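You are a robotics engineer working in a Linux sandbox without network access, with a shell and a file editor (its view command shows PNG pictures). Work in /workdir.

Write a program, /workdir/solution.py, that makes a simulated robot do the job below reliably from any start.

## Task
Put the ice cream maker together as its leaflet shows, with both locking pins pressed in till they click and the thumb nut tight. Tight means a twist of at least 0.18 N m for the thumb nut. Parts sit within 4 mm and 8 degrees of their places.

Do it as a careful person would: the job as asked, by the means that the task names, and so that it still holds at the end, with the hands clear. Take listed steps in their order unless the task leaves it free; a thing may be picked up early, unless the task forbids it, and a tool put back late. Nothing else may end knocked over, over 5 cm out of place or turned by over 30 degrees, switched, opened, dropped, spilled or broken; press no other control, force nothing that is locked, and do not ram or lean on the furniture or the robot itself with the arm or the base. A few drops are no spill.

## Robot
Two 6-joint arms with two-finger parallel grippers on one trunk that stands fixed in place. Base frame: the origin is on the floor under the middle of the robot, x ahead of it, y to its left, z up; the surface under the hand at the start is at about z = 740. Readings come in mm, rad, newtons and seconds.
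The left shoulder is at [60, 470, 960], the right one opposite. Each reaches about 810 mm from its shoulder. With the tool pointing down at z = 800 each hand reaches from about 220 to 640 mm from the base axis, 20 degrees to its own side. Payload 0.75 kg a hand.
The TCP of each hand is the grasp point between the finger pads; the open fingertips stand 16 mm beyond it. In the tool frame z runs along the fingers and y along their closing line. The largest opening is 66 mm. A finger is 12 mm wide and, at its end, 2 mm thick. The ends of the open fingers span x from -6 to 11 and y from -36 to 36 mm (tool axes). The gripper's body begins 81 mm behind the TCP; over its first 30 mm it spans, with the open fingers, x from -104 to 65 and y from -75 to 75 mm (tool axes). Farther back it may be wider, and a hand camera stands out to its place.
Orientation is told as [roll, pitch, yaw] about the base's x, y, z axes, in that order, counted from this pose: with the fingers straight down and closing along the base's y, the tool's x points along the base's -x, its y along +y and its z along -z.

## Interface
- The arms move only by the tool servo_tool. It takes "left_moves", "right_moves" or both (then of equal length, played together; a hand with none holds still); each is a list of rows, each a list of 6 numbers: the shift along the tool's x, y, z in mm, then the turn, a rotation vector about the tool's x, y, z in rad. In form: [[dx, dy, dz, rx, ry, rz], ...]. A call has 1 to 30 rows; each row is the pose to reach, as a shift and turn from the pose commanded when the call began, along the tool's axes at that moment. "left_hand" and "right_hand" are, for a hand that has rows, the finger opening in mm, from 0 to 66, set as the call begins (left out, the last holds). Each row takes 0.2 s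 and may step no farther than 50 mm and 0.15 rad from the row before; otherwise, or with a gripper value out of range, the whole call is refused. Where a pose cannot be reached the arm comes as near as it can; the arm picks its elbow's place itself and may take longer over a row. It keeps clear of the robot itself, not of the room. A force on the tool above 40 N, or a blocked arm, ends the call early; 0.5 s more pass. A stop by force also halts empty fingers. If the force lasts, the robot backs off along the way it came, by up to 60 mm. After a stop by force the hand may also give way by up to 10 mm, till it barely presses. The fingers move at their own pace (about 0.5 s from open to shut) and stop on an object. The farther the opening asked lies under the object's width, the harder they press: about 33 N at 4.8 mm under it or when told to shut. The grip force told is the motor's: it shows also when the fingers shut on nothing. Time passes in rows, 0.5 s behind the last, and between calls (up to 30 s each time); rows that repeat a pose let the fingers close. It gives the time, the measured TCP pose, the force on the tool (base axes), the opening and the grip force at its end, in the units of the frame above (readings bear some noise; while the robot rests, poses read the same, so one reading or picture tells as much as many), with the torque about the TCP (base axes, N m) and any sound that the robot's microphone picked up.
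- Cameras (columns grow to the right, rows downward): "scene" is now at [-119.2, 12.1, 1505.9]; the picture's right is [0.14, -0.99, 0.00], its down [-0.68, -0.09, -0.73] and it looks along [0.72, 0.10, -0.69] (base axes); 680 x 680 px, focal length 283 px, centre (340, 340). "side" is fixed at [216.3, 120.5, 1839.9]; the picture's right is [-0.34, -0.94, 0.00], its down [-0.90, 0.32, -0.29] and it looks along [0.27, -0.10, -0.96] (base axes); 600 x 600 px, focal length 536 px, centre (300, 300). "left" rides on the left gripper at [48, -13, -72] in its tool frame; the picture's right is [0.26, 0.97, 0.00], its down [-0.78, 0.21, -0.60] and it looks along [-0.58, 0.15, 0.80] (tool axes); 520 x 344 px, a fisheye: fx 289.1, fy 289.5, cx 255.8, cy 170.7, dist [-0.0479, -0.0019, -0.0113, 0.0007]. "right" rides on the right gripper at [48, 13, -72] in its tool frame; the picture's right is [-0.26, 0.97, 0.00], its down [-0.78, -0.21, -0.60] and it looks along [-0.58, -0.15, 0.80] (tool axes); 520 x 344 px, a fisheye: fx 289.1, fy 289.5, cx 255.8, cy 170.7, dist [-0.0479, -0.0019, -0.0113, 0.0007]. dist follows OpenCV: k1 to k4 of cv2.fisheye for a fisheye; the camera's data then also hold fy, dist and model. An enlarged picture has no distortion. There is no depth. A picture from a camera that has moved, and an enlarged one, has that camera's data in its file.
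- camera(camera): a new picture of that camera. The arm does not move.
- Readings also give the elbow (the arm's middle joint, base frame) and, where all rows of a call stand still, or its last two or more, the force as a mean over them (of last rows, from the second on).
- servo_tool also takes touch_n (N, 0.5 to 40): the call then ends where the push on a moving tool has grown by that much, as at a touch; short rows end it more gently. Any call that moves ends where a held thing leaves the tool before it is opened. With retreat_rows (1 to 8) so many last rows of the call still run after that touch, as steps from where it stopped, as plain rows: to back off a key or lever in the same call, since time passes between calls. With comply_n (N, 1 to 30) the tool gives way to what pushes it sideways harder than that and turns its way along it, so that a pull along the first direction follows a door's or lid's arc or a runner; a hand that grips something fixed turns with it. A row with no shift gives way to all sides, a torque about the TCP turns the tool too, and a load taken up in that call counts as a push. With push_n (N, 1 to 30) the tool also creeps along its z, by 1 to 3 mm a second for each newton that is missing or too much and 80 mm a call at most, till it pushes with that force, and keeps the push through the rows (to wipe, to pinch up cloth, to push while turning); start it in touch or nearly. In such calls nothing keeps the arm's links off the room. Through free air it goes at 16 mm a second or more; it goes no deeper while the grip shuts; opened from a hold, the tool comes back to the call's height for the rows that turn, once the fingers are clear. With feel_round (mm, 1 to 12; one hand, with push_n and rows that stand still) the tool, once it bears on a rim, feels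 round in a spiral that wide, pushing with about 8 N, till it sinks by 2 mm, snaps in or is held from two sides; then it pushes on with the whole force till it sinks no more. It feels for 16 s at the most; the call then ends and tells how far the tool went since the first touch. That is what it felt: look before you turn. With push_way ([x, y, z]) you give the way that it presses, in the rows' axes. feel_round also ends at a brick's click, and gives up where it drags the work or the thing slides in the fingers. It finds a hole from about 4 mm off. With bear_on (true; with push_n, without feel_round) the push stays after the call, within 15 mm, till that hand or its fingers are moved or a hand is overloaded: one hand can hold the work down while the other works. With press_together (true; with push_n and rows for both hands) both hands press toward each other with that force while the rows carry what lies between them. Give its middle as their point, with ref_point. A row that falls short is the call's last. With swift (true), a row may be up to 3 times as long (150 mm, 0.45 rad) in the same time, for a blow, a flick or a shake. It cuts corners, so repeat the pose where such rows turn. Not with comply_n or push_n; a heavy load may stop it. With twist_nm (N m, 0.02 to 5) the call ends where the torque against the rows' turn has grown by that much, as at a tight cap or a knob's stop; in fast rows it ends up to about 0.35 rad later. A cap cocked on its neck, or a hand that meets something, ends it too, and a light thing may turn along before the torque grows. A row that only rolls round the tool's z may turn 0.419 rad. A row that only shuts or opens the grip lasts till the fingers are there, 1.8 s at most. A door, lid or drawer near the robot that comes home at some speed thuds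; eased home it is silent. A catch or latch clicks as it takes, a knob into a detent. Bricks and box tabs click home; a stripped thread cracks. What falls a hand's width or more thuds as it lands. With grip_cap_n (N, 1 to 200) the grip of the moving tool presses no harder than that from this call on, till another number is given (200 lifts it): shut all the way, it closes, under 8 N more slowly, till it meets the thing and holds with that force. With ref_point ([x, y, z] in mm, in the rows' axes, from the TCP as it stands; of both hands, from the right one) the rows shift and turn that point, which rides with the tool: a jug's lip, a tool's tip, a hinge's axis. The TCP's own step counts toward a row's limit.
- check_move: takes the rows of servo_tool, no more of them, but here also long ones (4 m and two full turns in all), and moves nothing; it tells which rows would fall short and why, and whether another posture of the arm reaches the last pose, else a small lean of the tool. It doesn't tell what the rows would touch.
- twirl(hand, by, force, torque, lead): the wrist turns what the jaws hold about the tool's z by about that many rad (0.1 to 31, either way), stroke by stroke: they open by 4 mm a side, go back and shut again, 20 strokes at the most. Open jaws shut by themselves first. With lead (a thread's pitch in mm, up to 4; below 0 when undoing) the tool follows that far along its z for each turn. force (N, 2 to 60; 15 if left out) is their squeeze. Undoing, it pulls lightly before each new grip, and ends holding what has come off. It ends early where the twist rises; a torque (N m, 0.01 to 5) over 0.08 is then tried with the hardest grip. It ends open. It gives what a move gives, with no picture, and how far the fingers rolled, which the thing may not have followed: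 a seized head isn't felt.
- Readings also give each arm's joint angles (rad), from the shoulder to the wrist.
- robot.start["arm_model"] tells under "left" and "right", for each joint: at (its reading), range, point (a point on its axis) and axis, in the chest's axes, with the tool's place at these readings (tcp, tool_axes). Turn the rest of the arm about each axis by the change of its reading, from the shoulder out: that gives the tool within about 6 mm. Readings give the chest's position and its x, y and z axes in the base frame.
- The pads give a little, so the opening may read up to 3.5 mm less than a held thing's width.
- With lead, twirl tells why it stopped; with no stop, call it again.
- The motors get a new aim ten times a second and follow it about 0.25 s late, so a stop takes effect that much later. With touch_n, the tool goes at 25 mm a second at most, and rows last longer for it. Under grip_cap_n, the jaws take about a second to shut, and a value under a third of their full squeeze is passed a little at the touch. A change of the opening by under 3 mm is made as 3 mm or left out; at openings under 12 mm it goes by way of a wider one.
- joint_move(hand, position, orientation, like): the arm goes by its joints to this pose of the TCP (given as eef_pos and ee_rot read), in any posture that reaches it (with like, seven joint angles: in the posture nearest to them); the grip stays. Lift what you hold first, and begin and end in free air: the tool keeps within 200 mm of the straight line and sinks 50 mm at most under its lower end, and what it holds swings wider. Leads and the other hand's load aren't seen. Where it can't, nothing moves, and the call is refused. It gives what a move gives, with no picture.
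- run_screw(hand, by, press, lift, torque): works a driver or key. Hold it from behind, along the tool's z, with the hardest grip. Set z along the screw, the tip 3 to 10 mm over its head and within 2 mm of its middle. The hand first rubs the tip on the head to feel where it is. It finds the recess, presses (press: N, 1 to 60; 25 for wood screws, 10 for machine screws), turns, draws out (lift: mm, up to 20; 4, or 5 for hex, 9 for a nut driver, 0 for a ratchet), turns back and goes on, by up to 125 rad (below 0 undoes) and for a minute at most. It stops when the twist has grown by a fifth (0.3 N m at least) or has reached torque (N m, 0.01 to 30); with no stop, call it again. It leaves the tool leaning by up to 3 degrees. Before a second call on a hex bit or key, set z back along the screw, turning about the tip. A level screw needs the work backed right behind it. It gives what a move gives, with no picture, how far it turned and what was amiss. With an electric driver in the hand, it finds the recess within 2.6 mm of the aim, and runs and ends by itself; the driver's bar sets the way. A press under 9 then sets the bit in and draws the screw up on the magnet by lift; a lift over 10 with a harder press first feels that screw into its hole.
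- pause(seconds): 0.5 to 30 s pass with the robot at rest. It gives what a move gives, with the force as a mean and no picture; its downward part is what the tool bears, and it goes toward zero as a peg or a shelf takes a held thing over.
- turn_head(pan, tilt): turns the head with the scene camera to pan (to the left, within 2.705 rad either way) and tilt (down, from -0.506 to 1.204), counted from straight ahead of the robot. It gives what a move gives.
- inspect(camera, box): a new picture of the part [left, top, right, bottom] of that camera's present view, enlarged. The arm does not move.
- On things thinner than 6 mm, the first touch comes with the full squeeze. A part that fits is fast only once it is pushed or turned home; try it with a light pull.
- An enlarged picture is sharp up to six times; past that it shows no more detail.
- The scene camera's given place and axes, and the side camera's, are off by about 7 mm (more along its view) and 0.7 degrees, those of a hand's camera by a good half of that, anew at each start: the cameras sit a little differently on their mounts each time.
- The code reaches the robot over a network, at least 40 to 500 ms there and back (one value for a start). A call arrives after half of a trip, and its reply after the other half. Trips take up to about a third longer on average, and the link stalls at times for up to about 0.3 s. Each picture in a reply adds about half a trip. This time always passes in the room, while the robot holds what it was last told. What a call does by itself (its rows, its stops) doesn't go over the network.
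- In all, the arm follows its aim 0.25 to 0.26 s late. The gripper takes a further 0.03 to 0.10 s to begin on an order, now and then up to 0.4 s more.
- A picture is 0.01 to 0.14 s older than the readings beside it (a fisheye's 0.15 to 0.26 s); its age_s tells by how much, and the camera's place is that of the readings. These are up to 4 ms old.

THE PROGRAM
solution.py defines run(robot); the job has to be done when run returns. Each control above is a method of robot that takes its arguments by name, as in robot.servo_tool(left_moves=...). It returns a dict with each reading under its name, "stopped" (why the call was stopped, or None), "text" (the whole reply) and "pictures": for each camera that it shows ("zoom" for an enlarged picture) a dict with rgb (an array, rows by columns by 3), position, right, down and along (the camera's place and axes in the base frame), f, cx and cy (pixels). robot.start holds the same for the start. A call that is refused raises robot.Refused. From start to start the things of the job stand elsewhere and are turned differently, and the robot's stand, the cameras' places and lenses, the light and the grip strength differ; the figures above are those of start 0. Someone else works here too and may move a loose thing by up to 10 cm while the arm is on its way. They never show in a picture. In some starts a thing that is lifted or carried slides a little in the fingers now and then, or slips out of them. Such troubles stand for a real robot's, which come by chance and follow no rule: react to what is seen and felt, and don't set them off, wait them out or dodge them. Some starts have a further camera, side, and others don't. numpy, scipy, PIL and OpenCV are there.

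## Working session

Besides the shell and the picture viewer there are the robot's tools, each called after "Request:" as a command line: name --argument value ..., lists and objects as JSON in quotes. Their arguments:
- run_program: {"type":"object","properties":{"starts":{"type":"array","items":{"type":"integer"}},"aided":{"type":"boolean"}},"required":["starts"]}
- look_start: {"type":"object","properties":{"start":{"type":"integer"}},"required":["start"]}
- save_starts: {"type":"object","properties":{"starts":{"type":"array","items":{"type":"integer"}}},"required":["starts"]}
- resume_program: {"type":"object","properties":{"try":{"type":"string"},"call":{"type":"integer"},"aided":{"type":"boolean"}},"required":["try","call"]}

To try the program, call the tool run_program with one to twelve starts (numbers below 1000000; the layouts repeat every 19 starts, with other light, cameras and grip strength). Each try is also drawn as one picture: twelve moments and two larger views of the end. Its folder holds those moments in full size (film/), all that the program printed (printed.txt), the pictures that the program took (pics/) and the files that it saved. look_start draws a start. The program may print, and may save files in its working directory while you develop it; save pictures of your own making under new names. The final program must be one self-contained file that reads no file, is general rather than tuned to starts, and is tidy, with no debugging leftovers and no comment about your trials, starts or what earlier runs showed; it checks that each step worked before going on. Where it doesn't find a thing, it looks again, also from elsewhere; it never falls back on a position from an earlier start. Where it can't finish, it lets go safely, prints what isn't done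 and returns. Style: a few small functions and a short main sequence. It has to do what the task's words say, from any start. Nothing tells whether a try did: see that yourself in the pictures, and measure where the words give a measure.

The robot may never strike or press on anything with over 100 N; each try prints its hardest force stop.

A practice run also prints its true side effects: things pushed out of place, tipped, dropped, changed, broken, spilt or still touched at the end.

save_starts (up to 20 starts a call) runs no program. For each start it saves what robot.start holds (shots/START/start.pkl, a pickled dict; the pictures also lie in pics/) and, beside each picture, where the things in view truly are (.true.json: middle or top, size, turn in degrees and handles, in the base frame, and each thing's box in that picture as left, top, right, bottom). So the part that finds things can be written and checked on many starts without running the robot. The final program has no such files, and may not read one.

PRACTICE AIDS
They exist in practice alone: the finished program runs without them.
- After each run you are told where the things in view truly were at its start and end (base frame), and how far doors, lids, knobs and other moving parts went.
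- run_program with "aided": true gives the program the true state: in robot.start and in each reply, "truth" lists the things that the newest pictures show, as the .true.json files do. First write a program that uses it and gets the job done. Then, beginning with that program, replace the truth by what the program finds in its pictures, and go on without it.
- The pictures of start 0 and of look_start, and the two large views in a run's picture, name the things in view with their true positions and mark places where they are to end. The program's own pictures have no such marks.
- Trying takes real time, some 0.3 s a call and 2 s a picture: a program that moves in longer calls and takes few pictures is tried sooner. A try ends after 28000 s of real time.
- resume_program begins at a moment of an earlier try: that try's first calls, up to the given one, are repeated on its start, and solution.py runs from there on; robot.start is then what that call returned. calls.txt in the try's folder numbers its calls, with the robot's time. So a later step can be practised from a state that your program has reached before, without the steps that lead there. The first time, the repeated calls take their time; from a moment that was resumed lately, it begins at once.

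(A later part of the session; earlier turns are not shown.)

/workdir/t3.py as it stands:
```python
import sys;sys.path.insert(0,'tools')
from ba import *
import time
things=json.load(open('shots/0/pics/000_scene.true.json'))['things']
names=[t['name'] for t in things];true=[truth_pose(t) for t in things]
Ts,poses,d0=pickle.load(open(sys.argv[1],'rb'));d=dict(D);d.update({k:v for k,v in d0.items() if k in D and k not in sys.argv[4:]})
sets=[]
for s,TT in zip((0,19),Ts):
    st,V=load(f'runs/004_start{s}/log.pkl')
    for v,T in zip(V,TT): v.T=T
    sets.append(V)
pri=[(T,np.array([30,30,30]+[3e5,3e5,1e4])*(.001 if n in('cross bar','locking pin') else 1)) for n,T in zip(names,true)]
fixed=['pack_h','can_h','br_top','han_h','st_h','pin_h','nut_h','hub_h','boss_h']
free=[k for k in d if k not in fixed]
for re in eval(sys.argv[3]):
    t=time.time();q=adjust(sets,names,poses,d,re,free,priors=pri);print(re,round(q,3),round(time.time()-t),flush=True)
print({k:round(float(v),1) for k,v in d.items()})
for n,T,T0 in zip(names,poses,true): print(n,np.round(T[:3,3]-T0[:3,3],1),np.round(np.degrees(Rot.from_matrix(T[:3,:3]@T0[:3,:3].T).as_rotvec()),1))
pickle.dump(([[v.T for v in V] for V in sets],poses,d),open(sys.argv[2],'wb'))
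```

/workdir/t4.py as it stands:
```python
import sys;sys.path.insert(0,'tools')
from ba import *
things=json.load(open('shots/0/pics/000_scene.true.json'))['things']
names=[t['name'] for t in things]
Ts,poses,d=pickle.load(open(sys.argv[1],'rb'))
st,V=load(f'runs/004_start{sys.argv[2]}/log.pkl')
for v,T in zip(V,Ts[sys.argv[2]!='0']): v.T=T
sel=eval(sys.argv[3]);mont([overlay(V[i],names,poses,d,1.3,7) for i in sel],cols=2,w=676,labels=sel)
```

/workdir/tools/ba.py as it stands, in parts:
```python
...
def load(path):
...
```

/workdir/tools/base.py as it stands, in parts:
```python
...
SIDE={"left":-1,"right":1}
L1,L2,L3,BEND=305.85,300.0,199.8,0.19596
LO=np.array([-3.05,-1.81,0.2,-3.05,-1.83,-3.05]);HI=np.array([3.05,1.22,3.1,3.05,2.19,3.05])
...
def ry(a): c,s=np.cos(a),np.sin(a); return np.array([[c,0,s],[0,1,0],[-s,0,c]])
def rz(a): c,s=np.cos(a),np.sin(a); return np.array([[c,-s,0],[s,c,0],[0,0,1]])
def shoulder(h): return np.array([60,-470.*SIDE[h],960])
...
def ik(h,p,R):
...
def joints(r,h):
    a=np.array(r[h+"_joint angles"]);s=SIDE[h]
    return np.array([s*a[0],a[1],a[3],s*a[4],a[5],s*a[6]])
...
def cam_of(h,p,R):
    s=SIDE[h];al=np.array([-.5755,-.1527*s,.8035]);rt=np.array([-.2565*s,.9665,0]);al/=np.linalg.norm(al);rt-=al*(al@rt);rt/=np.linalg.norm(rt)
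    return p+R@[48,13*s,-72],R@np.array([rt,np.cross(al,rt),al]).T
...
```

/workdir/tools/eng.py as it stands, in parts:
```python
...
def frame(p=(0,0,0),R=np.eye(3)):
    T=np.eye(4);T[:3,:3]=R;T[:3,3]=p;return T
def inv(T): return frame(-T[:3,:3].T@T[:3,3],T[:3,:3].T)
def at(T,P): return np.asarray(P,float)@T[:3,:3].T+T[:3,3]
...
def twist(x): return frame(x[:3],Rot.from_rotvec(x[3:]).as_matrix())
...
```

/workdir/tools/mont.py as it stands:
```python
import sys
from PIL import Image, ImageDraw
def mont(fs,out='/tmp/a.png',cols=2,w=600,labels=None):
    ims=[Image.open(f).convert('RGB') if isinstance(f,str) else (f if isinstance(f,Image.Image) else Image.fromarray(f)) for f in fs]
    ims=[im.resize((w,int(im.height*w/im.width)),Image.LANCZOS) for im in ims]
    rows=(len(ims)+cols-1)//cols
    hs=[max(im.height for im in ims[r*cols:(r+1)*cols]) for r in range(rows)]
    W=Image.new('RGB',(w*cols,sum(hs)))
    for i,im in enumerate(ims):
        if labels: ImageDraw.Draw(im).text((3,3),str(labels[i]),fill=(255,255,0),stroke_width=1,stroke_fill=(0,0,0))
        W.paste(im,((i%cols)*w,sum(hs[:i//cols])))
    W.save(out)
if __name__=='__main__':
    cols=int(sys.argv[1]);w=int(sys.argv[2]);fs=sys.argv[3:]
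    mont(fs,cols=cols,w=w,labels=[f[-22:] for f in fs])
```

View /tmp/a.png

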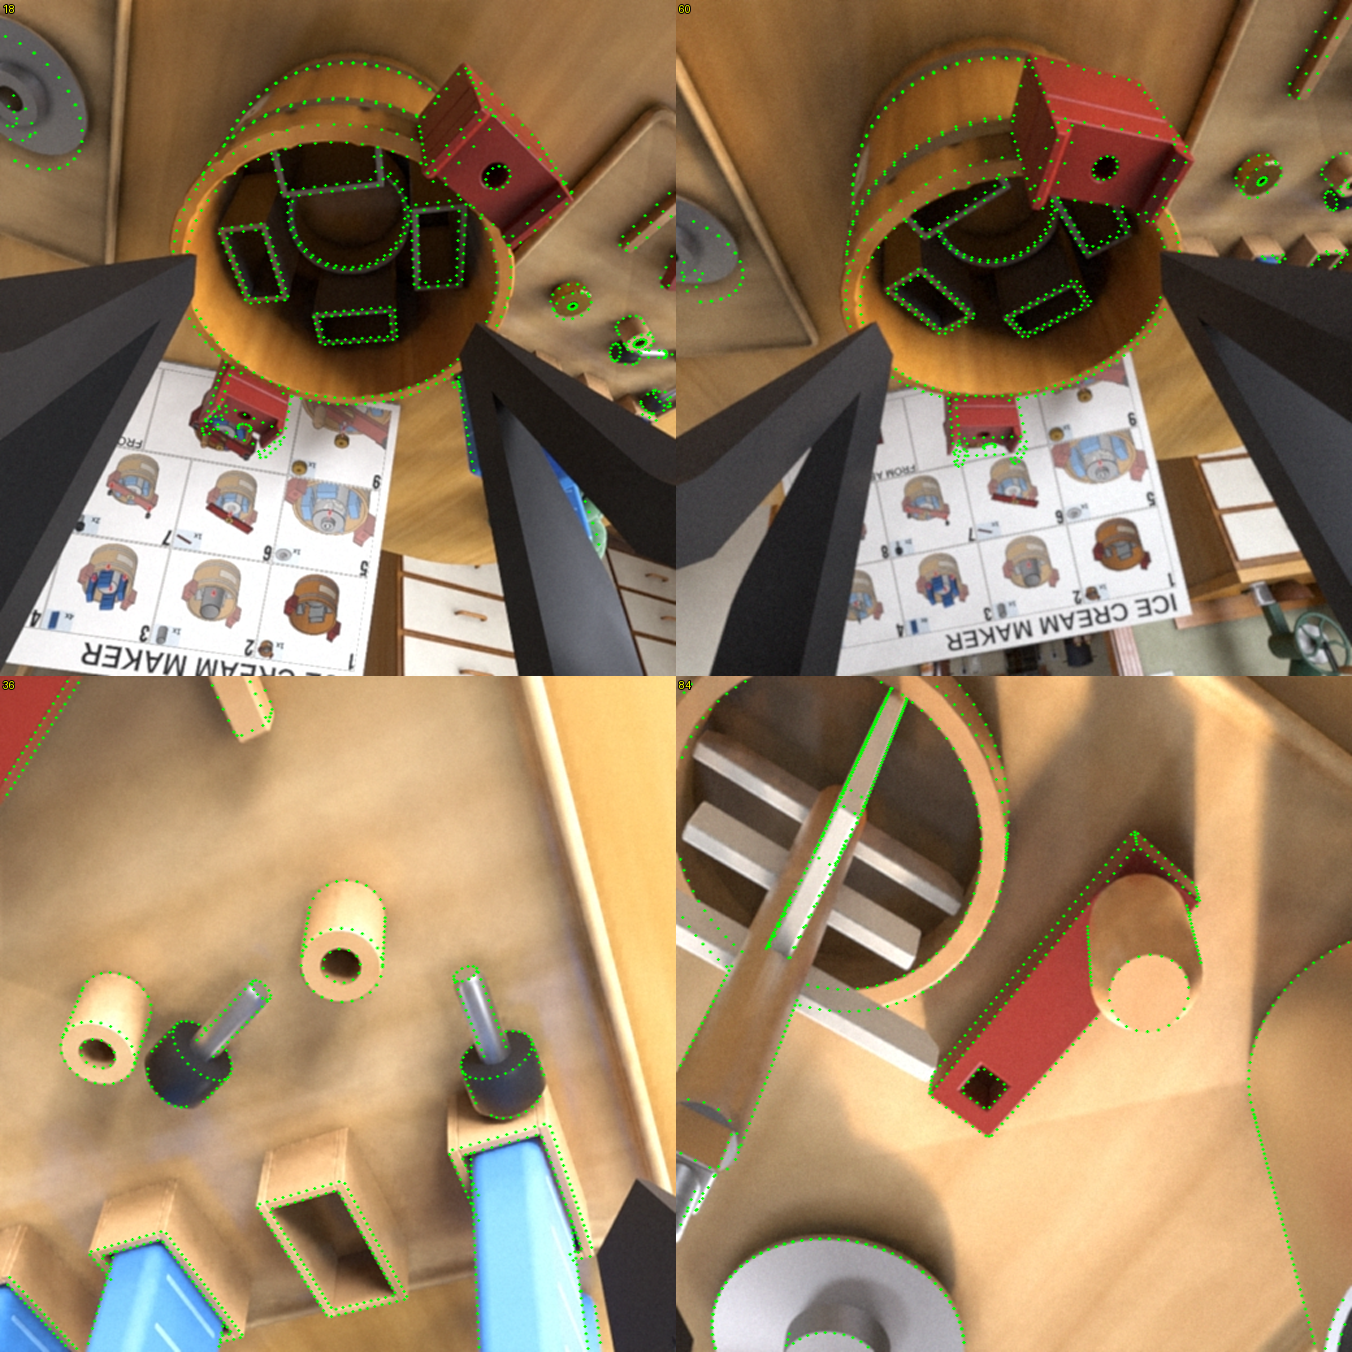

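```bash
cd /workdir; cat > tools/kin.py <<'EOF'
from eng import *
import base
from base import fk,ik,shoulder,L1,L2,L3,BEND,SIDE
def chain(h,q):
    A=rz(q[0]);s=shoulder(h);e=s+A@ry(q[1]+BEND)[:,2]*L1;F=A@ry(q[1]+q[2]);w=e+F[:,2]*L2
    G=F@rz(q[3]);R=G@ry(q[4])@rz(q[5])
    return np.array([s,s,e,w,w,w]),np.array([[0,0,1],A[:,1],A[:,1],F[:,2],G[:,1],R[:,2]]),frame(w+R[:,2]*L3,R)
def torques(h,q):
    P,A,T=chain(h,q);s,e,w=P[1],P[2],P[3]
    masses=[(1,.8,s+(e-s)*.7),(2,.32,e+(w-e)*.35),(3,.41,e+(w-e)*.85),(4,.11,w+T[:3,2]*45),(5,.6,at(T,[-10,0,-100]))]
    return np.array([sum(A[j]@np.cross((c-P[j])/1000,[0,0,-9.81*m]) for k,m,c in masses if k>=j) for j in range(6)])
def mount(h):
    c,C=base.cam_of(h,np.zeros(3),np.eye(3));return frame([48.2,13.15*SIDE[h],-72.6],C)
def ik_any(h,T):
    lo,hi=base.LO.copy(),base.HI.copy();base.LO-=9;base.HI+=9;q=ik(h,T[:3,3],T[:3,:3]);base.LO[:]=lo;base.HI[:]=hi;return q
def delta(A,B):
    return np.r_[B[:3,3]-A[:3,3],Rot.from_matrix(B[:3,:3]@A[:3,:3].T).as_rotvec()]
EOF
cat > t5.py <<'EOF'
import sys;sys.path.insert(0,'tools')
from ba import *
from kin import *
from scipy.optimize import least_squares
np.set_printoptions(linewidth=200,suppress=True)
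Ts,poses,d=pickle.load(open(sys.argv[1],'rb'))
for s,TT in zip((0,19),Ts):
    st,V=load(f'runs/004_start{s}/log.pkl')
    for h in SIDE:
        data=[(ik_any(h,v.T0@inv(mount(h))),T,v) for v,T in zip(V,TT) if v.cam==h and v.tag.startswith('wide')]
        def pred(x,q,mode):
            t=torques(h,q);dq=x[:6].copy()
            if mode>=1: dq+=x[12:18]*t
            if mode>=2: dq+=x[18:24]*np.tanh(t/.02)
            return chain(h,q+dq)[2]@mount(h)@twist(x[6:12])
        for mode in(0,1,2):
            f=lambda x:np.r_[np.concatenate([delta(pred(x,q,mode),T)*[1,1,1,250,250,250] for q,T,v in data]),x[:6]/.05,x[6:9]/3,x[9:12]/.005,x[12:18]/.1,x[18:]/.03]
            r=least_squares(f,np.zeros(24),loss='cauchy',x_scale='jac');e=r.fun[:6*len(data)].reshape(-1,6)
            print(s,h,mode,'med',np.round(np.median(abs(e),0),2),'off',np.round(np.degrees(r.x[:6]),1),'mnt',np.round(r.x[6:9],1),np.round(np.degrees(r.x[9:12]),2),'sag',np.round(np.degrees(r.x[12:18]),2),'bl',np.round(np.degrees(r.x[18:]),2))
        if s==0 and len(sys.argv)>2:
          for (q,T,v),ee in zip(data,e):
            qt=ik_any(h,T@inv(mount(h)@twist(r.x[6:12])));print(v.i,np.round(q,2),np.round(torques(h,q),2),np.round(np.degrees(qt-q),1) if qt is not None else None,np.round(ee,1))
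EOF
python3 t5.py ba1.pkl v
```

```text
0 left 0 med [1.17 1.21 0.27 0.94 0.76 0.24] off [ 0.4 -0.4  0.8 -1.  -1.2 -0.3] mnt [ 1.3 -0.5 -4.9] [ 0.03 -0.08 -0.08] sag [0. 0. 0. 0. 0. 0.] bl [0. 0. 0. 0. 0. 0.]
0 left 1 med [1.18 1.15 0.45 1.35 0.77 0.25] off [ 0.4 -0.7  0.7 -0.9 -1.1 -0.3] mnt [ 1.3 -0.9 -4.4] [ 0.1  -0.06 -0.06] sag [ 0.    0.05  0.03  0.36 -1.07  0.06] bl [0. 0. 0. 0. 0. 0.]
0 left 2 med [1.23 1.14 0.39 1.33 0.76 0.24] off [ 0.4 -0.6  0.6 -0.9 -1.1 -0.3] mnt [ 1.3 -0.9 -4.3] [ 0.09 -0.07 -0.07] sag [ 0.    0.05  0.01  0.7  -1.8   0.03] bl [ 0.   -0.2   0.2  -0.04  0.07  0.13]
7 [-0.61  0.85  0.45 -0.08  1.86  1.8 ] [ 0.    8.47  3.29  0.1  -0.02  0.  ] [-0.8 -0.3  1.   0.7 -1.1 -1.3] [-5.5 -6.8 -0.4  6.5 -2.4  0.5]
9 [-0.76  0.76  0.65  0.11  1.8   1.19] [ 0.    8.28  3.38 -0.01 -0.02 -0.  ] [-0.4  1.8 -3.   0.1  1.5 -0.9] [-1.9 -6.3  0.8  6.1  0.1  0.5]
11 [-0.76  0.74  0.68  0.06  1.83  0.65] [ 0.    8.23  3.38  0.   -0.02 -0.  ] [-0.4  1.5 -1.6 -0.2  0.6 -0.6] [-2.  -6.5 -3.1  5.8  1.3 -1.6]
13 [-0.78  0.76  0.59  0.02  1.9   0.1 ] [ 0.    8.24  3.35 -0.   -0.01  0.  ] [ 0.3  2.  -2.6 -1.1  1.1  0. ] [ 1.6 -3.1 -3.4  2.7  4.4 -2.5]
15 [-0.87  0.39  1.31  0.08  1.32 -0.54] [ 0.    6.87  3.54 -0.08  0.12  0.  ] [ 0.6  1.3 -1.9 -1.8  1.4  0.5] [ 2.3 -3.2  0.9  3.9  7.6 -1.8]
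17 [-0.97  0.5   1.12  0.2   1.43 -1.16] [ 0.    7.36  3.53 -0.18  0.08 -0.  ] [ 0.6  1.2 -1.7 -2.   1.   0.8] [ 1.6 -2.6 -0.1  3.1  6.7 -2.3]
19 [-0.22  0.06  1.94 -0.    1.17 -2.65] [ 0.    4.58  3.05 -0.02 -0.08  0.  ] [ 1.   0.   0.1 -1.4 -0.5  0.4] [ 2.5  1.8 -0.4 -1.5  2.3  0. ]
21 [-0.56  0.06  1.93  0.19  1.26 -2.21] [ 0.    4.57  3.03 -0.15 -0.11 -0.  ] [ 0.4 -0.2  0.5 -0.9 -0.8 -0.4] [ 1.  -0.7 -0.6  0.7  0.5  0.2]
23 [-0.58 -0.26  2.3   0.18  1.07 -1.36] [ 0.    2.73  3.12 -0.14  0.03  0.  ] [ 0.7 -0.7  0.6 -1.2 -0.8  0.1] [ 0.4  0.8  1.2 -0.4  0.7 -0.1]
25 [-0.25 -0.01  2.02  0.06  1.37  0.25] [ 0.    4.12  3.02 -0.02 -0.1  -0.  ] [ 0.7 -0.7  0.8 -1.1 -1.1  0.1] [ 0.3  1.3  0.3 -1.2 -0.6 -0.1]
27 [ 0.28 -0.15  2.19 -0.21  1.16  1.94] [ 0.    3.32  3.02  0.16 -0.06  0.  ] [ 0.1 -0.4 -0.  -0.3 -0.5 -1.1] [2.3 0.  2.7 1.7 1.2 0. ]
29 [-0.26 -0.23  2.27  0.22  0.98  2.07] [ 0.    2.92  3.12 -0.06  0.04 -0.  ] [ 0.3 -0.7  0.9 -0.7 -1.2 -0.6] [-0.6  0.1  0.1  0.6 -0.4  0.1]
31 [ 0.06  0.43  1.39 -0.1   1.41  2.35] [ 0.    6.77  3.24  0.1  -0.1   0.  ] [ 0.5 -0.2  0.6 -1.  -1.  -0.3] [ 0.8  0.6 -0.7 -0.7  0.1  0.6]
33 [-0.17  0.28  1.67  0.16  1.25  1.34] [ 0.    5.9   3.18 -0.03 -0.02 -0.  ] [ 0.8 -0.6  1.  -1.3 -1.4  0.1] [-0.2  1.6 -0.4 -2.  -0.5  0.1]
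35 [ 0.04 -0.05  2.09 -0.17  0.98  0.83] [ 0.    4.07  3.18  0.11  0.11 -0.  ] [ 0.8 -0.6  0.9 -1.3 -1.3  0.2] [-0.3  1.4 -0.5 -1.4 -0.2  0.2]
37 [-0.23  0.11  1.86 -0.    1.15 -0.4 ] [ 0.    5.04  3.24 -0.02  0.07 -0.  ] [ 0.4 -0.6  0.8 -0.8 -1.2 -0.5] [-0.2 -0.2  0.   0.4 -0.2  0.2]
39 [-0.18  0.29  1.6  -0.11  1.28 -1.19] [ 0.    6.09  3.27  0.01 -0.   -0.  ] [ 0.4 -0.4  0.7 -0.9 -1.1 -0.4] [ 0.2 -0.1 -0.2  0.4  0.2 -0.1]
41 [-0.2   0.36  1.49 -0.05  1.27 -2.11] [ 0.    6.47  3.29 -0.02 -0.02  0.  ] [ 0.3 -0.6  1.  -0.8 -1.3 -0.5] [-0.7 -0.6  0.3  0.4 -0.6 -0. ]
43 [-0.34  0.35  1.56 -0.26  1.22 -1.65] [ 0.    6.37  3.24  0.09 -0.01  0.  ] [ 0.5 -0.5  0.7 -1.1 -0.9 -0.2] [-0.1  0.4  0.7 -0.6  0.8 -0.2]
45 [-0.42  0.38  1.47 -0.15  1.42 -0.75] [ 0.    6.55  3.27  0.05 -0.04 -0.  ] [ 0.3 -0.9  1.4 -0.9 -1.5 -0.3] [-2.   0.1  0.3 -0.1 -1.1 -0.4]
47 [-0.41  0.05  1.96 -0.04  1.06  0.3 ] [ 0.    4.68  3.21  0.04  0.1  -0.  ] [-0.3 -0.6  1.4 -0.2 -2.1 -1.3] [-2.3 -1.9 -3.   2.2 -1.7 -0.1]
49 [-0.25  0.21  1.72 -0.09  1.2   1.53] [0.   5.6  3.24 0.11 0.01 0.  ] [-0.2 -0.2  0.4 -0.3 -0.9 -1.3] [ 0.1 -3.2 -0.1  2.7  0.7  0.3]
51 [-0.19  0.34  1.4  -0.07  1.37  1.06] [ 0.    6.5   3.45  0.09  0.05 -0.  ] [-0.  -0.2  0.5 -0.5 -1.  -1. ] [ 0.2 -2.9 -0.2  1.8  0.5  0.4]
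53 [-0.31  0.42  1.26 -0.01  1.52  0.04] [ 0.    6.9   3.45  0.01  0.02 -0.  ] [ 0.5 -1.   1.6 -1.1 -1.7 -0.1] [-1.6  0.9  0.  -1.3 -1.2 -0.4]
55 [-0.55  0.31  1.55  0.23  1.19 -1.15] [ 0.    6.29  3.39 -0.18  0.08  0.  ] [ 0.3 -0.8  1.3 -0.9 -1.5 -0.5] [-1.7  0.1  0.1 -0.4 -0.8 -0. ]
57 [-0.56  0.63  0.98  0.24  1.58 -1.78] [ 0.    7.82  3.4  -0.21 -0.04  0.  ] [ 0.4 -0.9  1.5 -1.  -1.5 -0.5] [-1.5  0.3  0.9 -0.4 -0.8 -0. ]
0 right 0 med [0.74 0.85 0.99 0.48 0.34 0.34] off [-0.3 -0.9  0.8  1.5 -1.3  2.5] mnt [-2.3 -3.1 -0.5] [0.37 0.31 0.22] sag [0. 0. 0. 0. 0. 0.] bl [0. 0. 0. 0. 0. 0.]
0 right 1 med [0.73 0.91 0.54 0.73 0.82 0.44] off [-0.3 -1.5 -1.5  1.5 -1.   2.5] mnt [-2.2 -3.4  0.5] [0.33 0.35 0.21] sag [0.   0.07 0.65 0.32 1.06 0.07] bl [0. 0. 0. 0. 0. 0.]
0 right 2 med [0.65 0.8  0.57 0.48 0.77 0.46] off [-0.3 -1.1 -1.3  1.6 -1.   2.5] mnt [-2.2 -3.6  0.7] [0.33 0.35 0.21] sag [ 0.    0.07  0.7  -0.04  1.48  0.02] bl [ 0.   -0.36 -0.41  0.07 -0.06  0.1 ]
59 [ 1.15  0.84  0.59 -0.27  1.45  0.8 ] [0.   8.78 3.61 0.2  0.2  0.  ] [-1.1 -1.   1.   3.8 -0.9  3. ] [ 2.6 -0.8  0.7  4.8  8.9 -3.9]
61 [ 1.03  0.66  0.98 -0.09  1.19  0.26] [ 0.    8.2   3.69  0.07  0.25 -0.  ] [-0.1  0.6 -1.2  1.5  0.9  2.7] [ 0.1  3.6 -3.3 -3.9  1.9 -0.4]
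63 [ 0.91  0.87  0.46  0.07  1.58 -0.3 ] [ 0.    8.8   3.54 -0.06  0.2  -0.  ] [-0.2  3.4 -7.   1.4  3.9  3.2] [ 0.8  2.6 -1.7 -4.4  3.  -0.6]
65 [ 0.77  0.86  0.58  0.28  1.49 -0.88] [ 0.    8.81  3.58 -0.22  0.17  0.  ] [-0.  -0.4  0.5  0.7 -0.5  3.4] [-1.2  0.8 -2.6 -3.8  0.3 -2.2]
67 [ 0.71  0.76  0.79 -0.18  1.66 -1.4 ] [ 0.    8.3   3.41  0.05 -0.03  0.  ] [-1.1  2.  -4.5  1.8  3.3  1. ] [ 7.5 -3.1  0.6 -4.9  8.   0.3]
69 [ 0.58  0.37  1.43  0.08  1.28 -0.67] [ 0.    6.65  3.45 -0.08  0.09  0.  ] [-0.3 -1.   0.7  1.5 -1.   2.6] [ 0.2 -0.2 -0.1  0.2 -0.1 -0.5]
71 [0.75 0.49 1.18 0.   1.45 0.4 ] [0.   7.3  3.5  0.02 0.07 0.  ] [-0.1 -1.5  1.8  1.4 -1.9  2.6] [-2.2 -0.1 -1.3  0.5 -2.1  0.5]
73 [0.73 0.86 0.53 0.1  1.78 1.26] [ 0.    8.6   3.39 -0.01  0.    0.  ] [-0.7 -3.4  5.7  2.  -4.   1.5] [-1.3 -4.7 -0.3  3.5 -0.8  1.2]
75 [0.55 0.69 0.91 0.02 1.58 2.12] [ 0.    8.02  3.39  0.04 -0.05 -0.  ] [-0.4 -1.4  1.7  1.6 -1.8  2.3] [-0.5 -1.7 -0.4  0.6 -0.9  0.3]
77 [ 0.77  0.35  1.47 -0.2   1.3   1.35] [ 0.    6.47  3.38  0.17  0.03 -0.  ] [ 0.  -0.8  0.6  1.4 -0.8  2.7] [-1.5  1.4 -1.2 -1.5  0.2  0.6]
79 [ 0.5  -0.01  1.95  0.02  0.99 -0.03] [ 0.    4.51  3.41 -0.01  0.19  0.  ] [-0.2 -1.1  0.5  1.3 -0.6  2.9] [ 0.1  0.8  1.  -0.3 -0.2 -0.7]
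81 [ 0.43  0.38  1.36 -0.05  1.43 -1.13] [ 0.    6.67  3.4  -0.02  0.01  0.  ] [-0.2 -1.   0.6  1.4 -0.9  2.6] [-0.3  0.7  0.2 -0.4  0.2  0.2]
83 [ 0.33  0.55  1.09  0.05  1.52 -2.12] [ 0.    7.47  3.39 -0.08 -0.04 -0.  ] [-0.3 -1.4  1.4  1.5 -1.6  2.4] [-1.1 -0.8  0.4  0.3 -1.3  0.2]
85 [ 0.39  0.66  0.78 -0.07  1.75 -1.2 ] [ 0.    7.92  3.41 -0.01 -0.    0.  ] [-0.1 -1.5  1.8  1.3 -1.8  2.5] [-1.4  0.6  0.  -0.3 -1.5  0.7]
87 [ 0.36  0.47  1.17  0.03  1.49 -0.51] [ 0.    7.19  3.5  -0.05  0.06  0.  ] [-0.4 -1.1  0.8  1.5 -1.   2.4] [ 0.  -0.6  1.   0.5 -0.7  0.2]
89 [0.43 0.67 0.76 0.04 1.8  0.26] [ 0.    7.97  3.41 -0.01  0.01  0.  ] [-0.3 -1.1  1.1  1.6 -1.4  2.4] [-0.1 -0.5 -0.2  0.4 -0.6  0.2]
91 [0.46 0.72 0.66 0.06 1.79 0.99] [0.   8.17 3.4  0.01 0.01 0.  ] [-0.3 -1.8  2.5  1.5 -2.2  2.3] [-1.2 -1.3 -0.7  0.4 -1.5  0.4]
93 [0.47 0.23 1.59 0.13 1.27 2.17] [ 0.    5.8   3.34 -0.03  0.   -0.  ] [-0.3 -1.   0.5  1.4 -0.9  2.7] [ 0.1  0.   0.3 -0.4  0.2 -0.4]
95 [ 0.68  0.18  1.68 -0.05  1.29  1.39] [ 0.    5.53  3.31  0.09  0.01 -0.  ] [-0.1 -0.8  0.2  1.5 -0.6  2.8] [-0.3  1.4 -0.  -1.5  0.7 -0.1]
97 [0.51 0.28 1.49 0.05 1.59 0.16] [ 0.    6.04  3.3  -0.02 -0.08  0.  ] [-0.3 -0.7  0.2  1.7 -0.8  2.6] [ 0.9  1.1 -0.   0.1  1.  -0.5]
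99 [ 0.25 -0.01  1.95  0.19  1.16 -1.22] [ 0.    4.37  3.28 -0.15  0.05  0.  ] [-0.3 -1.2  0.2  1.2 -0.4  2.8] [ 0.  -0.6  2.4 -0.9  0.6 -0.5]
101 [ 0.26  0.31  1.49  0.14  1.44 -2.2 ] [ 0.    6.16  3.27 -0.13 -0.09 -0.  ] [-0.5 -1.   0.4  1.5 -0.8  2.5] [ 0.3 -1.2  0.5  0.2  0.6 -0.4]
19 left 0 med [0.75 0.4  0.68 0.51 0.61 0.25] off [ 0.4 -0.7  0.9 -1.1 -1.1 -1.1] mnt [-2.7 -0.7  2.4] [ 0.35 -0.17 -0.1 ] sag [0. 0. 0. 0. 0. 0.] bl [0. 0. 0. 0. 0. 0.]
19 left 1 med [0.54 0.45 0.66 0.44 0.45 0.25] off [ 0.4 -0.5 -0.8 -1.1 -1.2 -1.1] mnt [-2.8 -0.5  2.2] [ 0.34 -0.21 -0.11] sag [ 0.   -0.03  0.54  0.61 -1.    0.12] bl [0. 0. 0. 0. 0. 0.]
19 left 2 med [0.55 0.43 0.63 0.39 0.53 0.26] off [ 0.4 -0.4 -0.6 -1.1 -1.2 -1.1] mnt [-2.9 -0.4  2.1] [ 0.32 -0.22 -0.11] sag [-0.   -0.03  0.54  1.23  0.19  0.04] bl [-0.   -0.13 -0.2  -0.08 -0.09  0.18]
19 right 0 med [0.98 0.85 0.85 0.5  0.63 0.37] off [-0.3 -0.9  0.8  1.5 -1.3  2.7] mnt [-2.5 -1.2  2.9] [ 0.1  -0.09 -0.03] sag [0. 0. 0. 0. 0. 0.] bl [0. 0. 0. 0. 0. 0.]
19 right 1 med [0.85 0.78 0.4  0.51 0.83 0.39] off [-0.3 -1.6 -0.4  1.6 -1.   2.7] mnt [-2.4 -1.7  4.1] [ 0.09 -0.07 -0.02] sag [0.   0.11 0.31 0.25 1.47 0.14] bl [0. 0. 0. 0. 0. 0.]
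19 right 2 med [0.81 0.86 0.4  0.57 0.79 0.29] off [-0.3 -1.2 -0.4  1.6 -1.   2.7] mnt [-2.4 -1.8  4.2] [ 0.05 -0.07 -0.02] sag [-0.    0.11  0.32 -0.39  2.07  0.05] bl [ 0.   -0.39 -0.13  0.11 -0.09  0.24]
```

```bash
cd /workdir; cat > t6.py <<'EOF'
import sys;sys.path.insert(0,'tools')
from ba import *
from kin import *
from scipy.optimize import least_squares
Ts,poses,d=pickle.load(open(sys.argv[1],'rb'))
for s,TT in zip((0,19),Ts):
    st,V=load(f'runs/004_start{s}/log.pkl')
    for h in SIDE:
        data=[(ik_any(h,v.T0@inv(mount(h))),T,v) for v,T in zip(V,TT) if v.cam==h and v.tag.startswith('wide')]
        pred=lambda x,q:chain(h,q+x[:6]+x[12:18]*torques(h,q))[2]@mount(h)@twist(x[6:12])
        f=lambda x:np.r_[np.concatenate([delta(pred(x,q),T)*[1,1,1,250,250,250] for q,T,v in data]),x[:6]/.05,x[6:9]/3,x[9:12]/.005,x[12:18]/.01]
        r=least_squares(f,np.zeros(18),loss='cauchy',x_scale='jac')
        for v in V:
            if v.cam==h: TT[v.i]=pred(r.x,ik_any(h,v.T0@inv(mount(h))))
d.update(h1a=20,h1b=28,h2a=84,h2b=92,lid_z0=5,lid_z1=9)
pickle.dump((Ts,poses,d),open(sys.argv[2],'wb'))
EOF
python3 t6.py ba1.pkl ba2.pkl; python3 t3.py ba2.pkl ba3.pkl "(4,3,3,2,2,1.5,1.5)"; python3 t5.py ba3.pkl;python3 t4.py ba3.pkl 0 "[18,3,4,92]"
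```

```text
4 0.455 28
3 0.598 25
3 0.637 27
2 0.612 28
2 0.619 26
1.5 0.558 26
1.5 0.564 27
{'tub_h': 121.4, 'tub_r': 87.5, 'tub_ri': 81.7, 'pk_r': 55.9, 'pk_l': 24.3, 'pk_w': 11.8, 'pk_t': 2.5, 'pk_h': 78.5, 'ring_r': 39.1, 'ring_t': 2.0, 'ring_h': 30.8, 'br_x0': 86.7, 'br_x1': 112.1, 'br_w': 18.0, 'br_t': 4.6, 'br_h': 148.5, 'br_top': 156.0, 'br_z0': 102.2, 'hole_x': 99.4, 'hole_r': 4.0, 'hoop_r': 88.9, 'h1a': 20.2, 'h1b': 30.4, 'h2a': 83.9, 'h2b': 94.2, 'pack_l': 22.8, 'pack_w': 9.9, 'pack_h': 125.0, 'pack_r': 4.7, 'can_r': 35.9, 'can_ri': 33.5, 'can_h': 115.0, 'lid_r': 38.1, 'lid_z0': 8.4, 'lid_z1': 8.4, 'hub_r': 15.0, 'hub_h': 22.0, 'lid_ri': 6.8, 'bar_l': 111.8, 'bar_w': 17.4, 'bar_h': 11.7, 'boss_r': 16.9, 'boss_h': 18.0, 'boss_ri': 6.3, 'bhole_x': 99.8, 'bhole_r': 4.8, 'cr_x0': -10.4, 'cr_x1': 68.2, 'cr_w': 9.7, 'cr_h': 11.5, 'sq': 4.3, 'han_x': 57.3, 'han_r': 11.4, 'han_h': 58.0, 'han_tr': 8.0, 'han_z': 52.0, 'head_r': 10.0, 'head_z0': 26.1, 'head_z1': 39.0, 'head_tr': 7.7, 'pin_h': 42.0, 'pin_r': 3.1, 'nut_r': 13.4, 'nut_z0': 5.5, 'nut_h': 17.0, 'nut_ri': 3.0, 'da_w': 31.9, 'da_t': 1.9, 'da_b': 8.9, 'da_h': 96.4, 'da_z0': 0.0, 'sh_r': 5.8, 'sh_h': 149.4, 'sq_h': 159.5, 'sq_w': 3.9, 'st_r': 2.6, 'st_h': 171.0, 'rack_x': 84.5, 'rack_l': 24.2, 'rack_w': 11.2, 'rack_t': 3.0, 'rack_h': 30.8, 'so_x': -5.4, 'so_y': 70.1, 'so_y2': 0.1, 'so_r': 9.8, 'so_ri': 4.5, 'so_h': 29.7, 'rail_x': -85.3, 'rail_y': 69.9, 'rail_l': 29.2, 'rail_w': 3.8, 'rail_h': 15.6, 'cup_x': 65.3, 'cup_y': 59.6, 'cup_r': 38.5, 'cup_ri': 33.1, 'cup_h': 24.8}
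ice cream tub [-1.2 -0.4 -0.3] [ 0.   0.2 -0.1]
ice pack [0.3 0.2 0.2] [ 0.   0.  -0.5]
ice pack [ 0.4 -0.   0.1] [0.1 0.1 0.1]
ice pack [0.2 0.3 0.2] [ 0.  -0.  -0.4]
ice pack [-0.1  0.3  0.1] [-0.  -0.1 -0.4]
cream can [-0.5 -0.   0.7] [-0.1  0.1 -0. ]
dasher [ 0.5  0.5 -0.4] [-0.2 -0.2 -0. ]
cream can lid [ 0.   0.4 -0.1] [ 0.  -0.3  0. ]
cross bar [ 1.3  0.7 -0.1] [ 3.5 -7.6  0.3]
hand crank [ 0.6 -1.1 -0.3] [-0.1  0.  -0.3]
locking pin [ 0.7  0.1 -0.7] [-0.1 -0.  -1.1]
locking pin [ 0.  -0.3 -0.1] [-0.  -0.7  0. ]
thumb nut [-0.  -0.1 -0.2] [-0.  0.  0.]
cream can tray [-0.   0.   0.2] [-0.1 -0.1  0. ]
ice pack tray [-0.   0.  -0.1] [ 0.   0.1 -0.5]
0 left 0 med [0.59 0.51 0.44 0.53 0.45 0.12] off [ 0.5 -0.5  0.8 -1.1 -1.2 -0.3] mnt [ 1.1 -1.6 -5.2] [-0.08 -0.04 -0.05] sag [0. 0. 0. 0. 0. 0.] bl [0. 0. 0. 0. 0. 0.]
0 left 1 med [0.5  0.52 0.32 0.4  0.46 0.14] off [ 0.5 -0.6  0.1 -1.1 -1.2 -0.3] mnt [ 1.1 -1.6 -5. ] [-0.09 -0.04 -0.05] sag [ 0.    0.01  0.21  0.39 -1.02  0.04] bl [0. 0. 0. 0. 0. 0.]
0 left 2 med [0.51 0.53 0.33 0.42 0.42 0.12] off [ 0.5 -0.4  0.1 -1.1 -1.2 -0.3] mnt [ 1.1 -1.6 -5. ] [-0.09 -0.04 -0.05] sag [ 0.    0.01  0.22  0.58 -0.77  0.01] bl [-0.   -0.15  0.03 -0.02 -0.02  0.05]
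0 right 0 med [0.65 0.58 0.91 0.31 0.41 0.23] off [-0.4 -0.8  1.   1.7 -1.6  2.3] mnt [-2.2 -2.3 -2.1] [0.31 0.33 0.21] sag [0. 0. 0. 0. 0. 0.] bl [0. 0. 0. 0. 0. 0.]
0 right 1 med [0.66 0.6  0.3  0.37 0.65 0.28] off [-0.4 -1.4 -0.8  1.7 -1.4  2.3] mnt [-2.2 -2.5 -1.5] [0.27 0.34 0.21] sag [-0.    0.07  0.52  0.53  0.15  0.21] bl [0. 0. 0. 0. 0. 0.]
0 right 2 med [0.63 0.65 0.29 0.4  0.68 0.29] off [-0.4 -1.  -0.7  1.7 -1.4  2.3] mnt [-2.2 -2.5 -1.5] [0.25 0.35 0.21] sag [-0.    0.07  0.55  0.17  0.09  0.06] bl [ 0.   -0.34 -0.24  0.06  0.01  0.28]
19 left 0 med [0.43 0.3  0.52 0.23 0.27 0.11] off [ 0.4 -0.7  1.  -1.1 -1.3 -1.2] mnt [-3.3 -0.5  1.7] [ 0.3  -0.12 -0.08] sag [0. 0. 0. 0. 0. 0.] bl [0. 0. 0. 0. 0. 0.]
19 left 1 med [0.32 0.31 0.59 0.21 0.33 0.1 ] off [ 0.4 -0.8 -0.1 -1.1 -1.3 -1.2] mnt [-3.4 -0.6  1.8] [ 0.28 -0.13 -0.08] sag [-0.    0.01  0.37  0.43 -0.79  0.01] bl [0. 0. 0. 0. 0. 0.]
19 left 2 med [0.31 0.3  0.58 0.19 0.35 0.11] off [ 0.4 -0.5 -0.1 -1.1 -1.3 -1.2] mnt [-3.4 -0.5  1.8] [ 0.27 -0.13 -0.08] sag [-0.    0.01  0.37  0.9   0.08  0.  ] bl [ 0.   -0.19 -0.04 -0.06 -0.07  0.01]
19 right 0 med [0.89 0.52 0.95 0.35 0.5  0.17] off [-0.3 -0.8  1.1  1.6 -1.7  2.6] mnt [-2.3 -0.4  0.8] [ 0.04 -0.09 -0.03] sag [0. 0. 0. 0. 0. 0.] bl [0. 0. 0. 0. 0. 0.]
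19 right 1 med [0.91 0.59 0.29 0.29 0.48 0.19] off [-0.3 -1.3 -0.8  1.6 -1.6  2.6] mnt [-2.3 -0.5  1.2] [ 0.   -0.08 -0.02] sag [ 0.    0.07  0.53  0.04  0.32 -0.02] bl [0. 0. 0. 0. 0. 0.]
19 right 2 med [0.86 0.59 0.36 0.34 0.44 0.17] off [-0.3 -1.  -0.7  1.6 -1.6  2.6] mnt [-2.3 -0.5  1.3] [-0.01 -0.09 -0.03] sag [-0.    0.07  0.57 -0.66  0.25  0.  ] bl [-0.   -0.32 -0.23  0.11  0.02  0.01]
```

View /tmp/a.png

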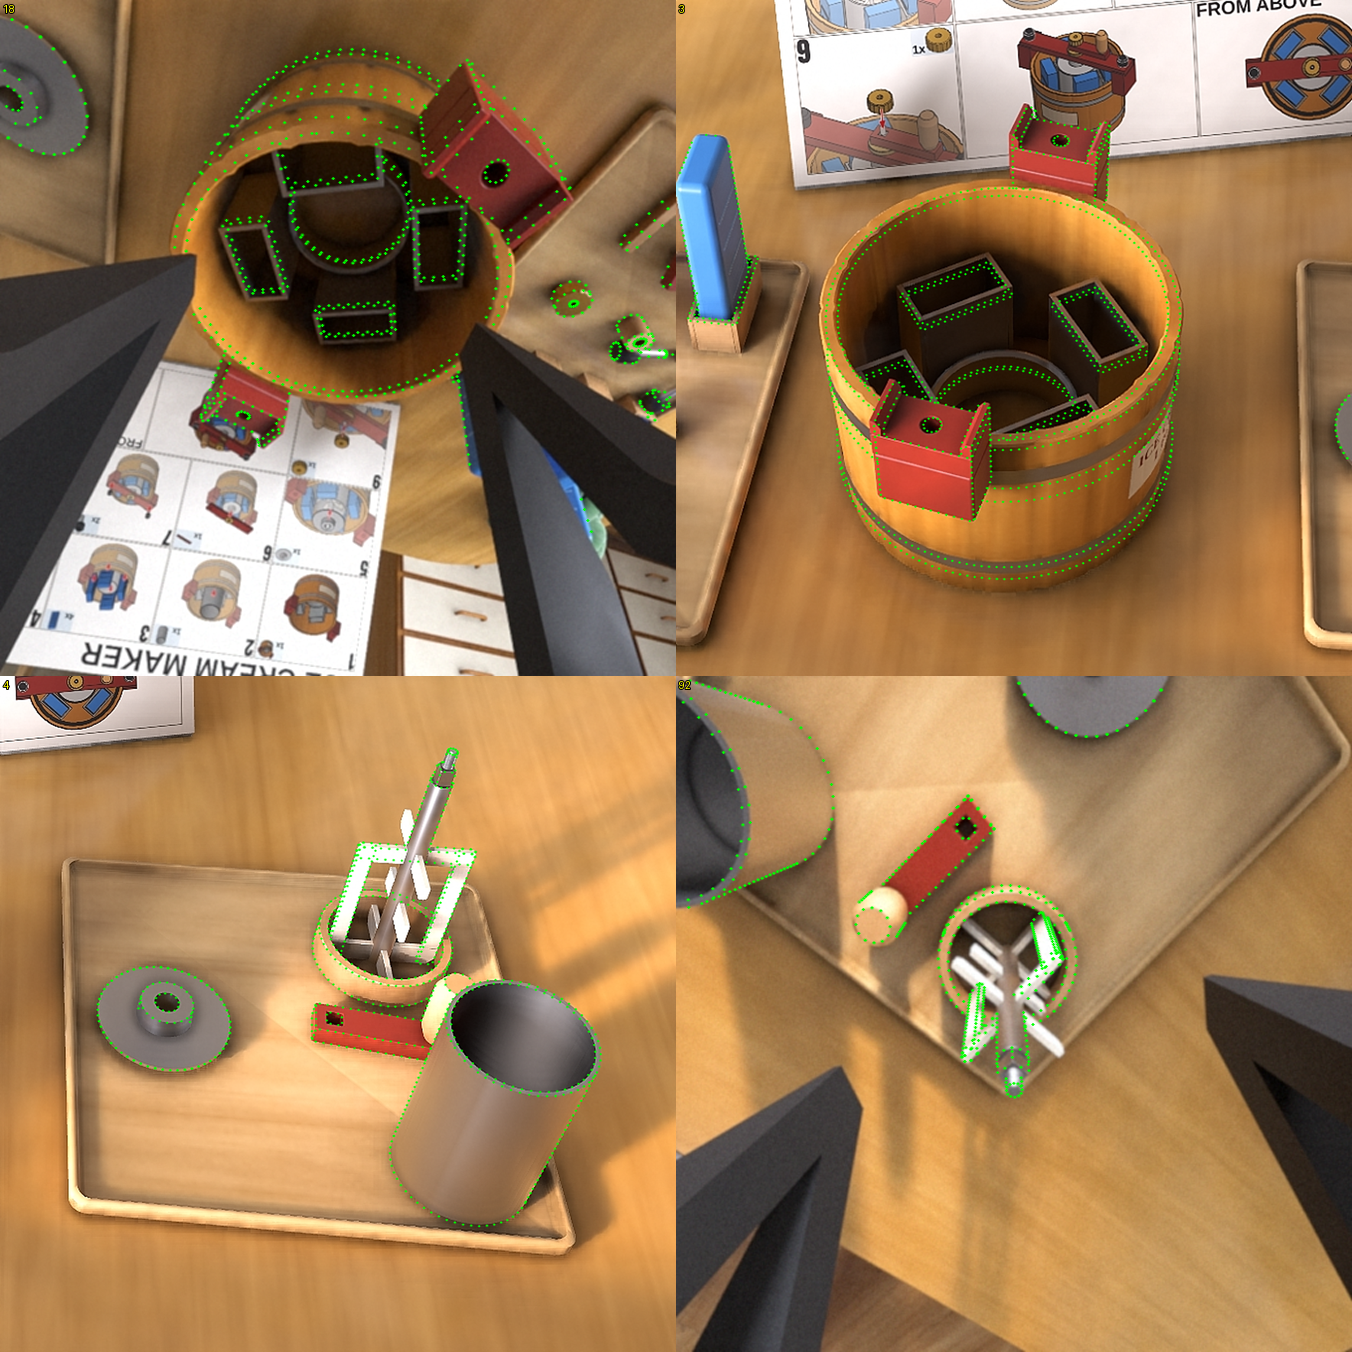

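```bash
cd /workdir; python3 - <<'EOF'
import pickle
Ts,poses,d=pickle.load(open('ba3.pkl','rb'))
d.update(pk_h=85,ring_h=41,tub_h=124,h2a=96,h2b=104,h1a=21,h1b=29,pk_r=56,pk_w=11.5,pk_t=2.6,ring_r=38,ring_t=3,br_h=148.5)
pickle.dump((Ts,poses,d),open('ba3b.pkl','wb'))
EOF
python3 t6.py ba3b.pkl ba4.pkl; python3 - <<'EOF'
import pickle
Ts,poses,d=pickle.load(open('/workdir/ba4.pkl','rb'));d.update(h2a=96,h2b=104,h1a=21,h1b=29);pickle.dump((Ts,poses,d),open('/workdir/ba4.pkl','wb'))
EOF
python3 t3.py ba4.pkl ba5.pkl "(4,3,3,2,2,1.5,1.5)" | head -9; python3 t5.py ba5.pkl | grep -v " 2 med";python3 t4.py ba5.pkl 19 "[18,3]"
cat > t7.py <<'EOF'
import sys;sys.path.insert(0,'tools')
from kin import *
from base import joints
import pickle
np.set_printoptions(linewidth=200,suppress=True)
for s in (0,19):
  st,L=pickle.load(open(f'runs/004_start{s}/log.pkl','rb'))
  for h in SIDE:
    G=[e for e in L if e[0]=='go' and e[1]==h];E=[];S=[];TT=[]
    for a,b in zip(G,G[1:]):
        qc=ik_any(h,frame(b[2],b[3]));d=delta(frame(a[2],a[3]),frame(b[2],b[3]))*.2
        q2=ik_any(h,frame(b[2]-d[:3],Rot.from_rotvec(-d[3:]).as_matrix()@b[3]))
        if qc is None or q2 is None: continue
        E.append(np.degrees(joints(b[4],h)-qc));S.append(np.degrees(qc-q2));TT.append(torques(h,qc))
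    E,S,TT=np.array(E),np.array(S),np.array(TT)
    for j in range(6):
        m=abs(S[:,j])>.7;A=np.c_[np.ones(m.sum()),np.sign(S[m,j])];x=np.linalg.lstsq(A,E[m,j],rcond=None)[0]
        print(f"j{j} bias {x[0]:.2f} band {-x[1]:.2f} sd {(E[m,j]-A@x).std():.2f}",end=' | ')
    print()
EOF
python3 t7.py
```

```text
4 0.51 26
3 0.642 26
3 0.677 25
2 0.653 26
2 0.669 25
1.5 0.608 25
1.5 0.615 30
{'tub_h': 125.4, 'tub_r': 88.6, 'tub_ri': 81.8, 'pk_r': 55.9, 'pk_l': 24.2, 'pk_w': 11.2, 'pk_t': 3.4, 'pk_h': 85.1, 'ring_r': 38.7, 'ring_t': 1.6, 'ring_h': 40.0, 'br_x0': 86.9, 'br_x1': 112.5, 'br_w': 18.7, 'br_t': 4.6, 'br_h': 148.0, 'br_top': 156.0, 'br_z0': 101.8, 'hole_x': 99.9, 'hole_r': 4.3, 'hoop_r': 89.2, 'h1a': 21.6, 'h1b': 31.9, 'h2a': 96.0, 'h2b': 106.5, 'pack_l': 22.9, 'pack_w': 10.0, 'pack_h': 125.0, 'pack_r': 4.8, 'can_r': 36.0, 'can_ri': 33.6, 'can_h': 115.0, 'lid_r': 38.2, 'lid_z0': 8.6, 'lid_z1': 8.6, 'hub_r': 15.0, 'hub_h': 22.0, 'lid_ri': 6.8, 'bar_l': 111.8, 'bar_w': 17.4, 'bar_h': 11.7, 'boss_r': 16.9, 'boss_h': 18.0, 'boss_ri': 6.3, 'bhole_x': 99.9, 'bhole_r': 4.8, 'cr_x0': -10.4, 'cr_x1': 68.3, 'cr_w': 9.7, 'cr_h': 11.6, 'sq': 4.3, 'han_x': 57.4, 'han_r': 11.4, 'han_h': 58.0, 'han_tr': 8.0, 'han_z': 52.0, 'head_r': 10.0, 'head_z0': 26.1, 'head_z1': 39.0, 'head_tr': 7.7, 'pin_h': 42.0, 'pin_r': 3.1, 'nut_r': 13.4, 'nut_z0': 5.6, 'nut_h': 17.0, 'nut_ri': 3.0, 'da_w': 32.0, 'da_t': 1.9, 'da_b': 8.9, 'da_h': 96.5, 'da_z0': 0.0, 'sh_r': 5.8, 'sh_h': 149.4, 'sq_h': 159.4, 'sq_w': 3.9, 'st_r': 2.6, 'st_h': 171.0, 'rack_x': 84.4, 'rack_l': 24.2, 'rack_w': 11.2, 'rack_t': 3.0, 'rack_h': 30.8, 'so_x': -5.5, 'so_y': 70.1, 'so_y2': 0.1, 'so_r': 9.8, 'so_ri': 4.5, 'so_h': 29.7, 'rail_x': -85.6, 'rail_y': 70.0, 'rail_l': 29.7, 'rail_w': 3.8, 'rail_h': 15.6, 'cup_x': 65.3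, 'cup_y': 59.7, 'cup_r': 38.5, 'cup_ri': 33.2, 'cup_h': 24.9}
ice cream tub [-0.5  0.1 -0.7] [-0.1  0.2 -0.1]
0 left 0 med [0.67 0.51 0.28 0.35 0.22 0.14] off [ 0.6 -0.5  0.8 -1.1 -1.2 -0.3] mnt [ 1.3 -2.2 -5.1] [-0.14 -0.07 -0.07] sag [0. 0. 0. 0. 0. 0.] bl [0. 0. 0. 0. 0. 0.]
0 left 1 med [0.55 0.51 0.26 0.32 0.25 0.13] off [ 0.6 -0.6  0.1 -1.1 -1.1 -0.3] mnt [ 1.3 -2.2 -4.9] [-0.16 -0.07 -0.07] sag [ 0.    0.    0.22  0.5  -0.93 -0.22] bl [0. 0. 0. 0. 0. 0.]
0 right 0 med [0.72 0.76 0.9  0.35 0.25 0.11] off [-0.4 -0.8  1.1  1.8 -1.6  2.3] mnt [-2.2 -2.3 -2.7] [0.24 0.36 0.2 ] sag [0. 0. 0. 0. 0. 0.] bl [0. 0. 0. 0. 0. 0.]
0 right 1 med [0.75 0.76 0.38 0.44 0.43 0.16] off [-0.4 -1.3 -1.7  1.8 -1.6  2.3] mnt [-2.2 -2.3 -2.5] [0.2  0.33 0.21] sag [-0.    0.07  0.81  0.13 -0.24  0.11] bl [0. 0. 0. 0. 0. 0.]
19 left 0 med [0.55 0.39 0.4  0.27 0.33 0.21] off [ 0.4 -0.7  1.1 -1.2 -1.4 -1.1] mnt [-3.3 -0.5  1.2] [ 0.27 -0.14 -0.09] sag [0. 0. 0. 0. 0. 0.] bl [0. 0. 0. 0. 0. 0.]
19 left 1 med [0.48 0.36 0.44 0.25 0.42 0.16] off [ 0.4 -0.9  0.4 -1.2 -1.3 -1.1] mnt [-3.4 -0.8  1.6] [ 0.24 -0.15 -0.09] sag [-0.    0.02  0.22  0.54 -0.71 -0.28] bl [0. 0. 0. 0. 0. 0.]
19 right 0 med [0.83 0.6  0.87 0.45 0.28 0.12] off [-0.4 -0.8  1.1  1.7 -1.7  2.5] mnt [-2.3 -0.6  0.5] [-0.03 -0.08 -0.02] sag [0. 0. 0. 0. 0. 0.] bl [0. 0. 0. 0. 0. 0.]
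19 right 1 med [0.82 0.64 0.28 0.39 0.51 0.11] off [-0.4 -1.3 -0.6  1.7 -1.6  2.5] mnt [-2.3 -0.8  0.8] [-0.06 -0.09 -0.03] sag [ 0.    0.08  0.48 -0.15  0.17 -0.08] bl [0. 0. 0. 0. 0. 0.]
j0 bias 0.18 band 0.15 sd 0.17 | j1 bias 0.48 band 0.88 sd 0.31 | j2 bias 0.01 band 0.44 sd 0.38 | j3 bias -0.48 band 0.02 sd 0.27 | j4 bias -0.06 band 0.14 sd 0.27 | j5 bias 0.26 band 0.20 sd 0.22 | 
j0 bias -0.17 band 0.10 sd 0.22 | j1 bias 0.74 band 0.96 sd 0.46 | j2 bias 0.02 band 0.34 sd 0.55 | j3 bias 0.58 band 0.17 sd 0.30 | j4 bias -0.04 band 0.10 sd 0.34 | j5 bias -0.33 band 0.20 sd 0.31 | 
j0 bias 0.10 band 0.19 sd 0.18 | j1 bias 0.57 band 0.87 sd 0.51 | j2 bias -0.07 band 0.37 sd 0.81 | j3 bias -0.51 band 0.02 sd 0.23 | j4 bias 0.11 band 0.11 sd 0.45 | j5 bias 0.17 band 0.19 sd 0.19 | 
j0 bias -0.12 band 0.12 sd 0.19 | j1 bias 0.74 band 0.88 sd 0.50 | j2 bias -0.24 band 0.23 sd 0.65 | j3 bias 0.36 band 0.16 sd 0.29 | j4 bias 0.22 band 0.08 sd 0.45 | j5 bias -0.29 band 0.22 sd 0.28 | 
```

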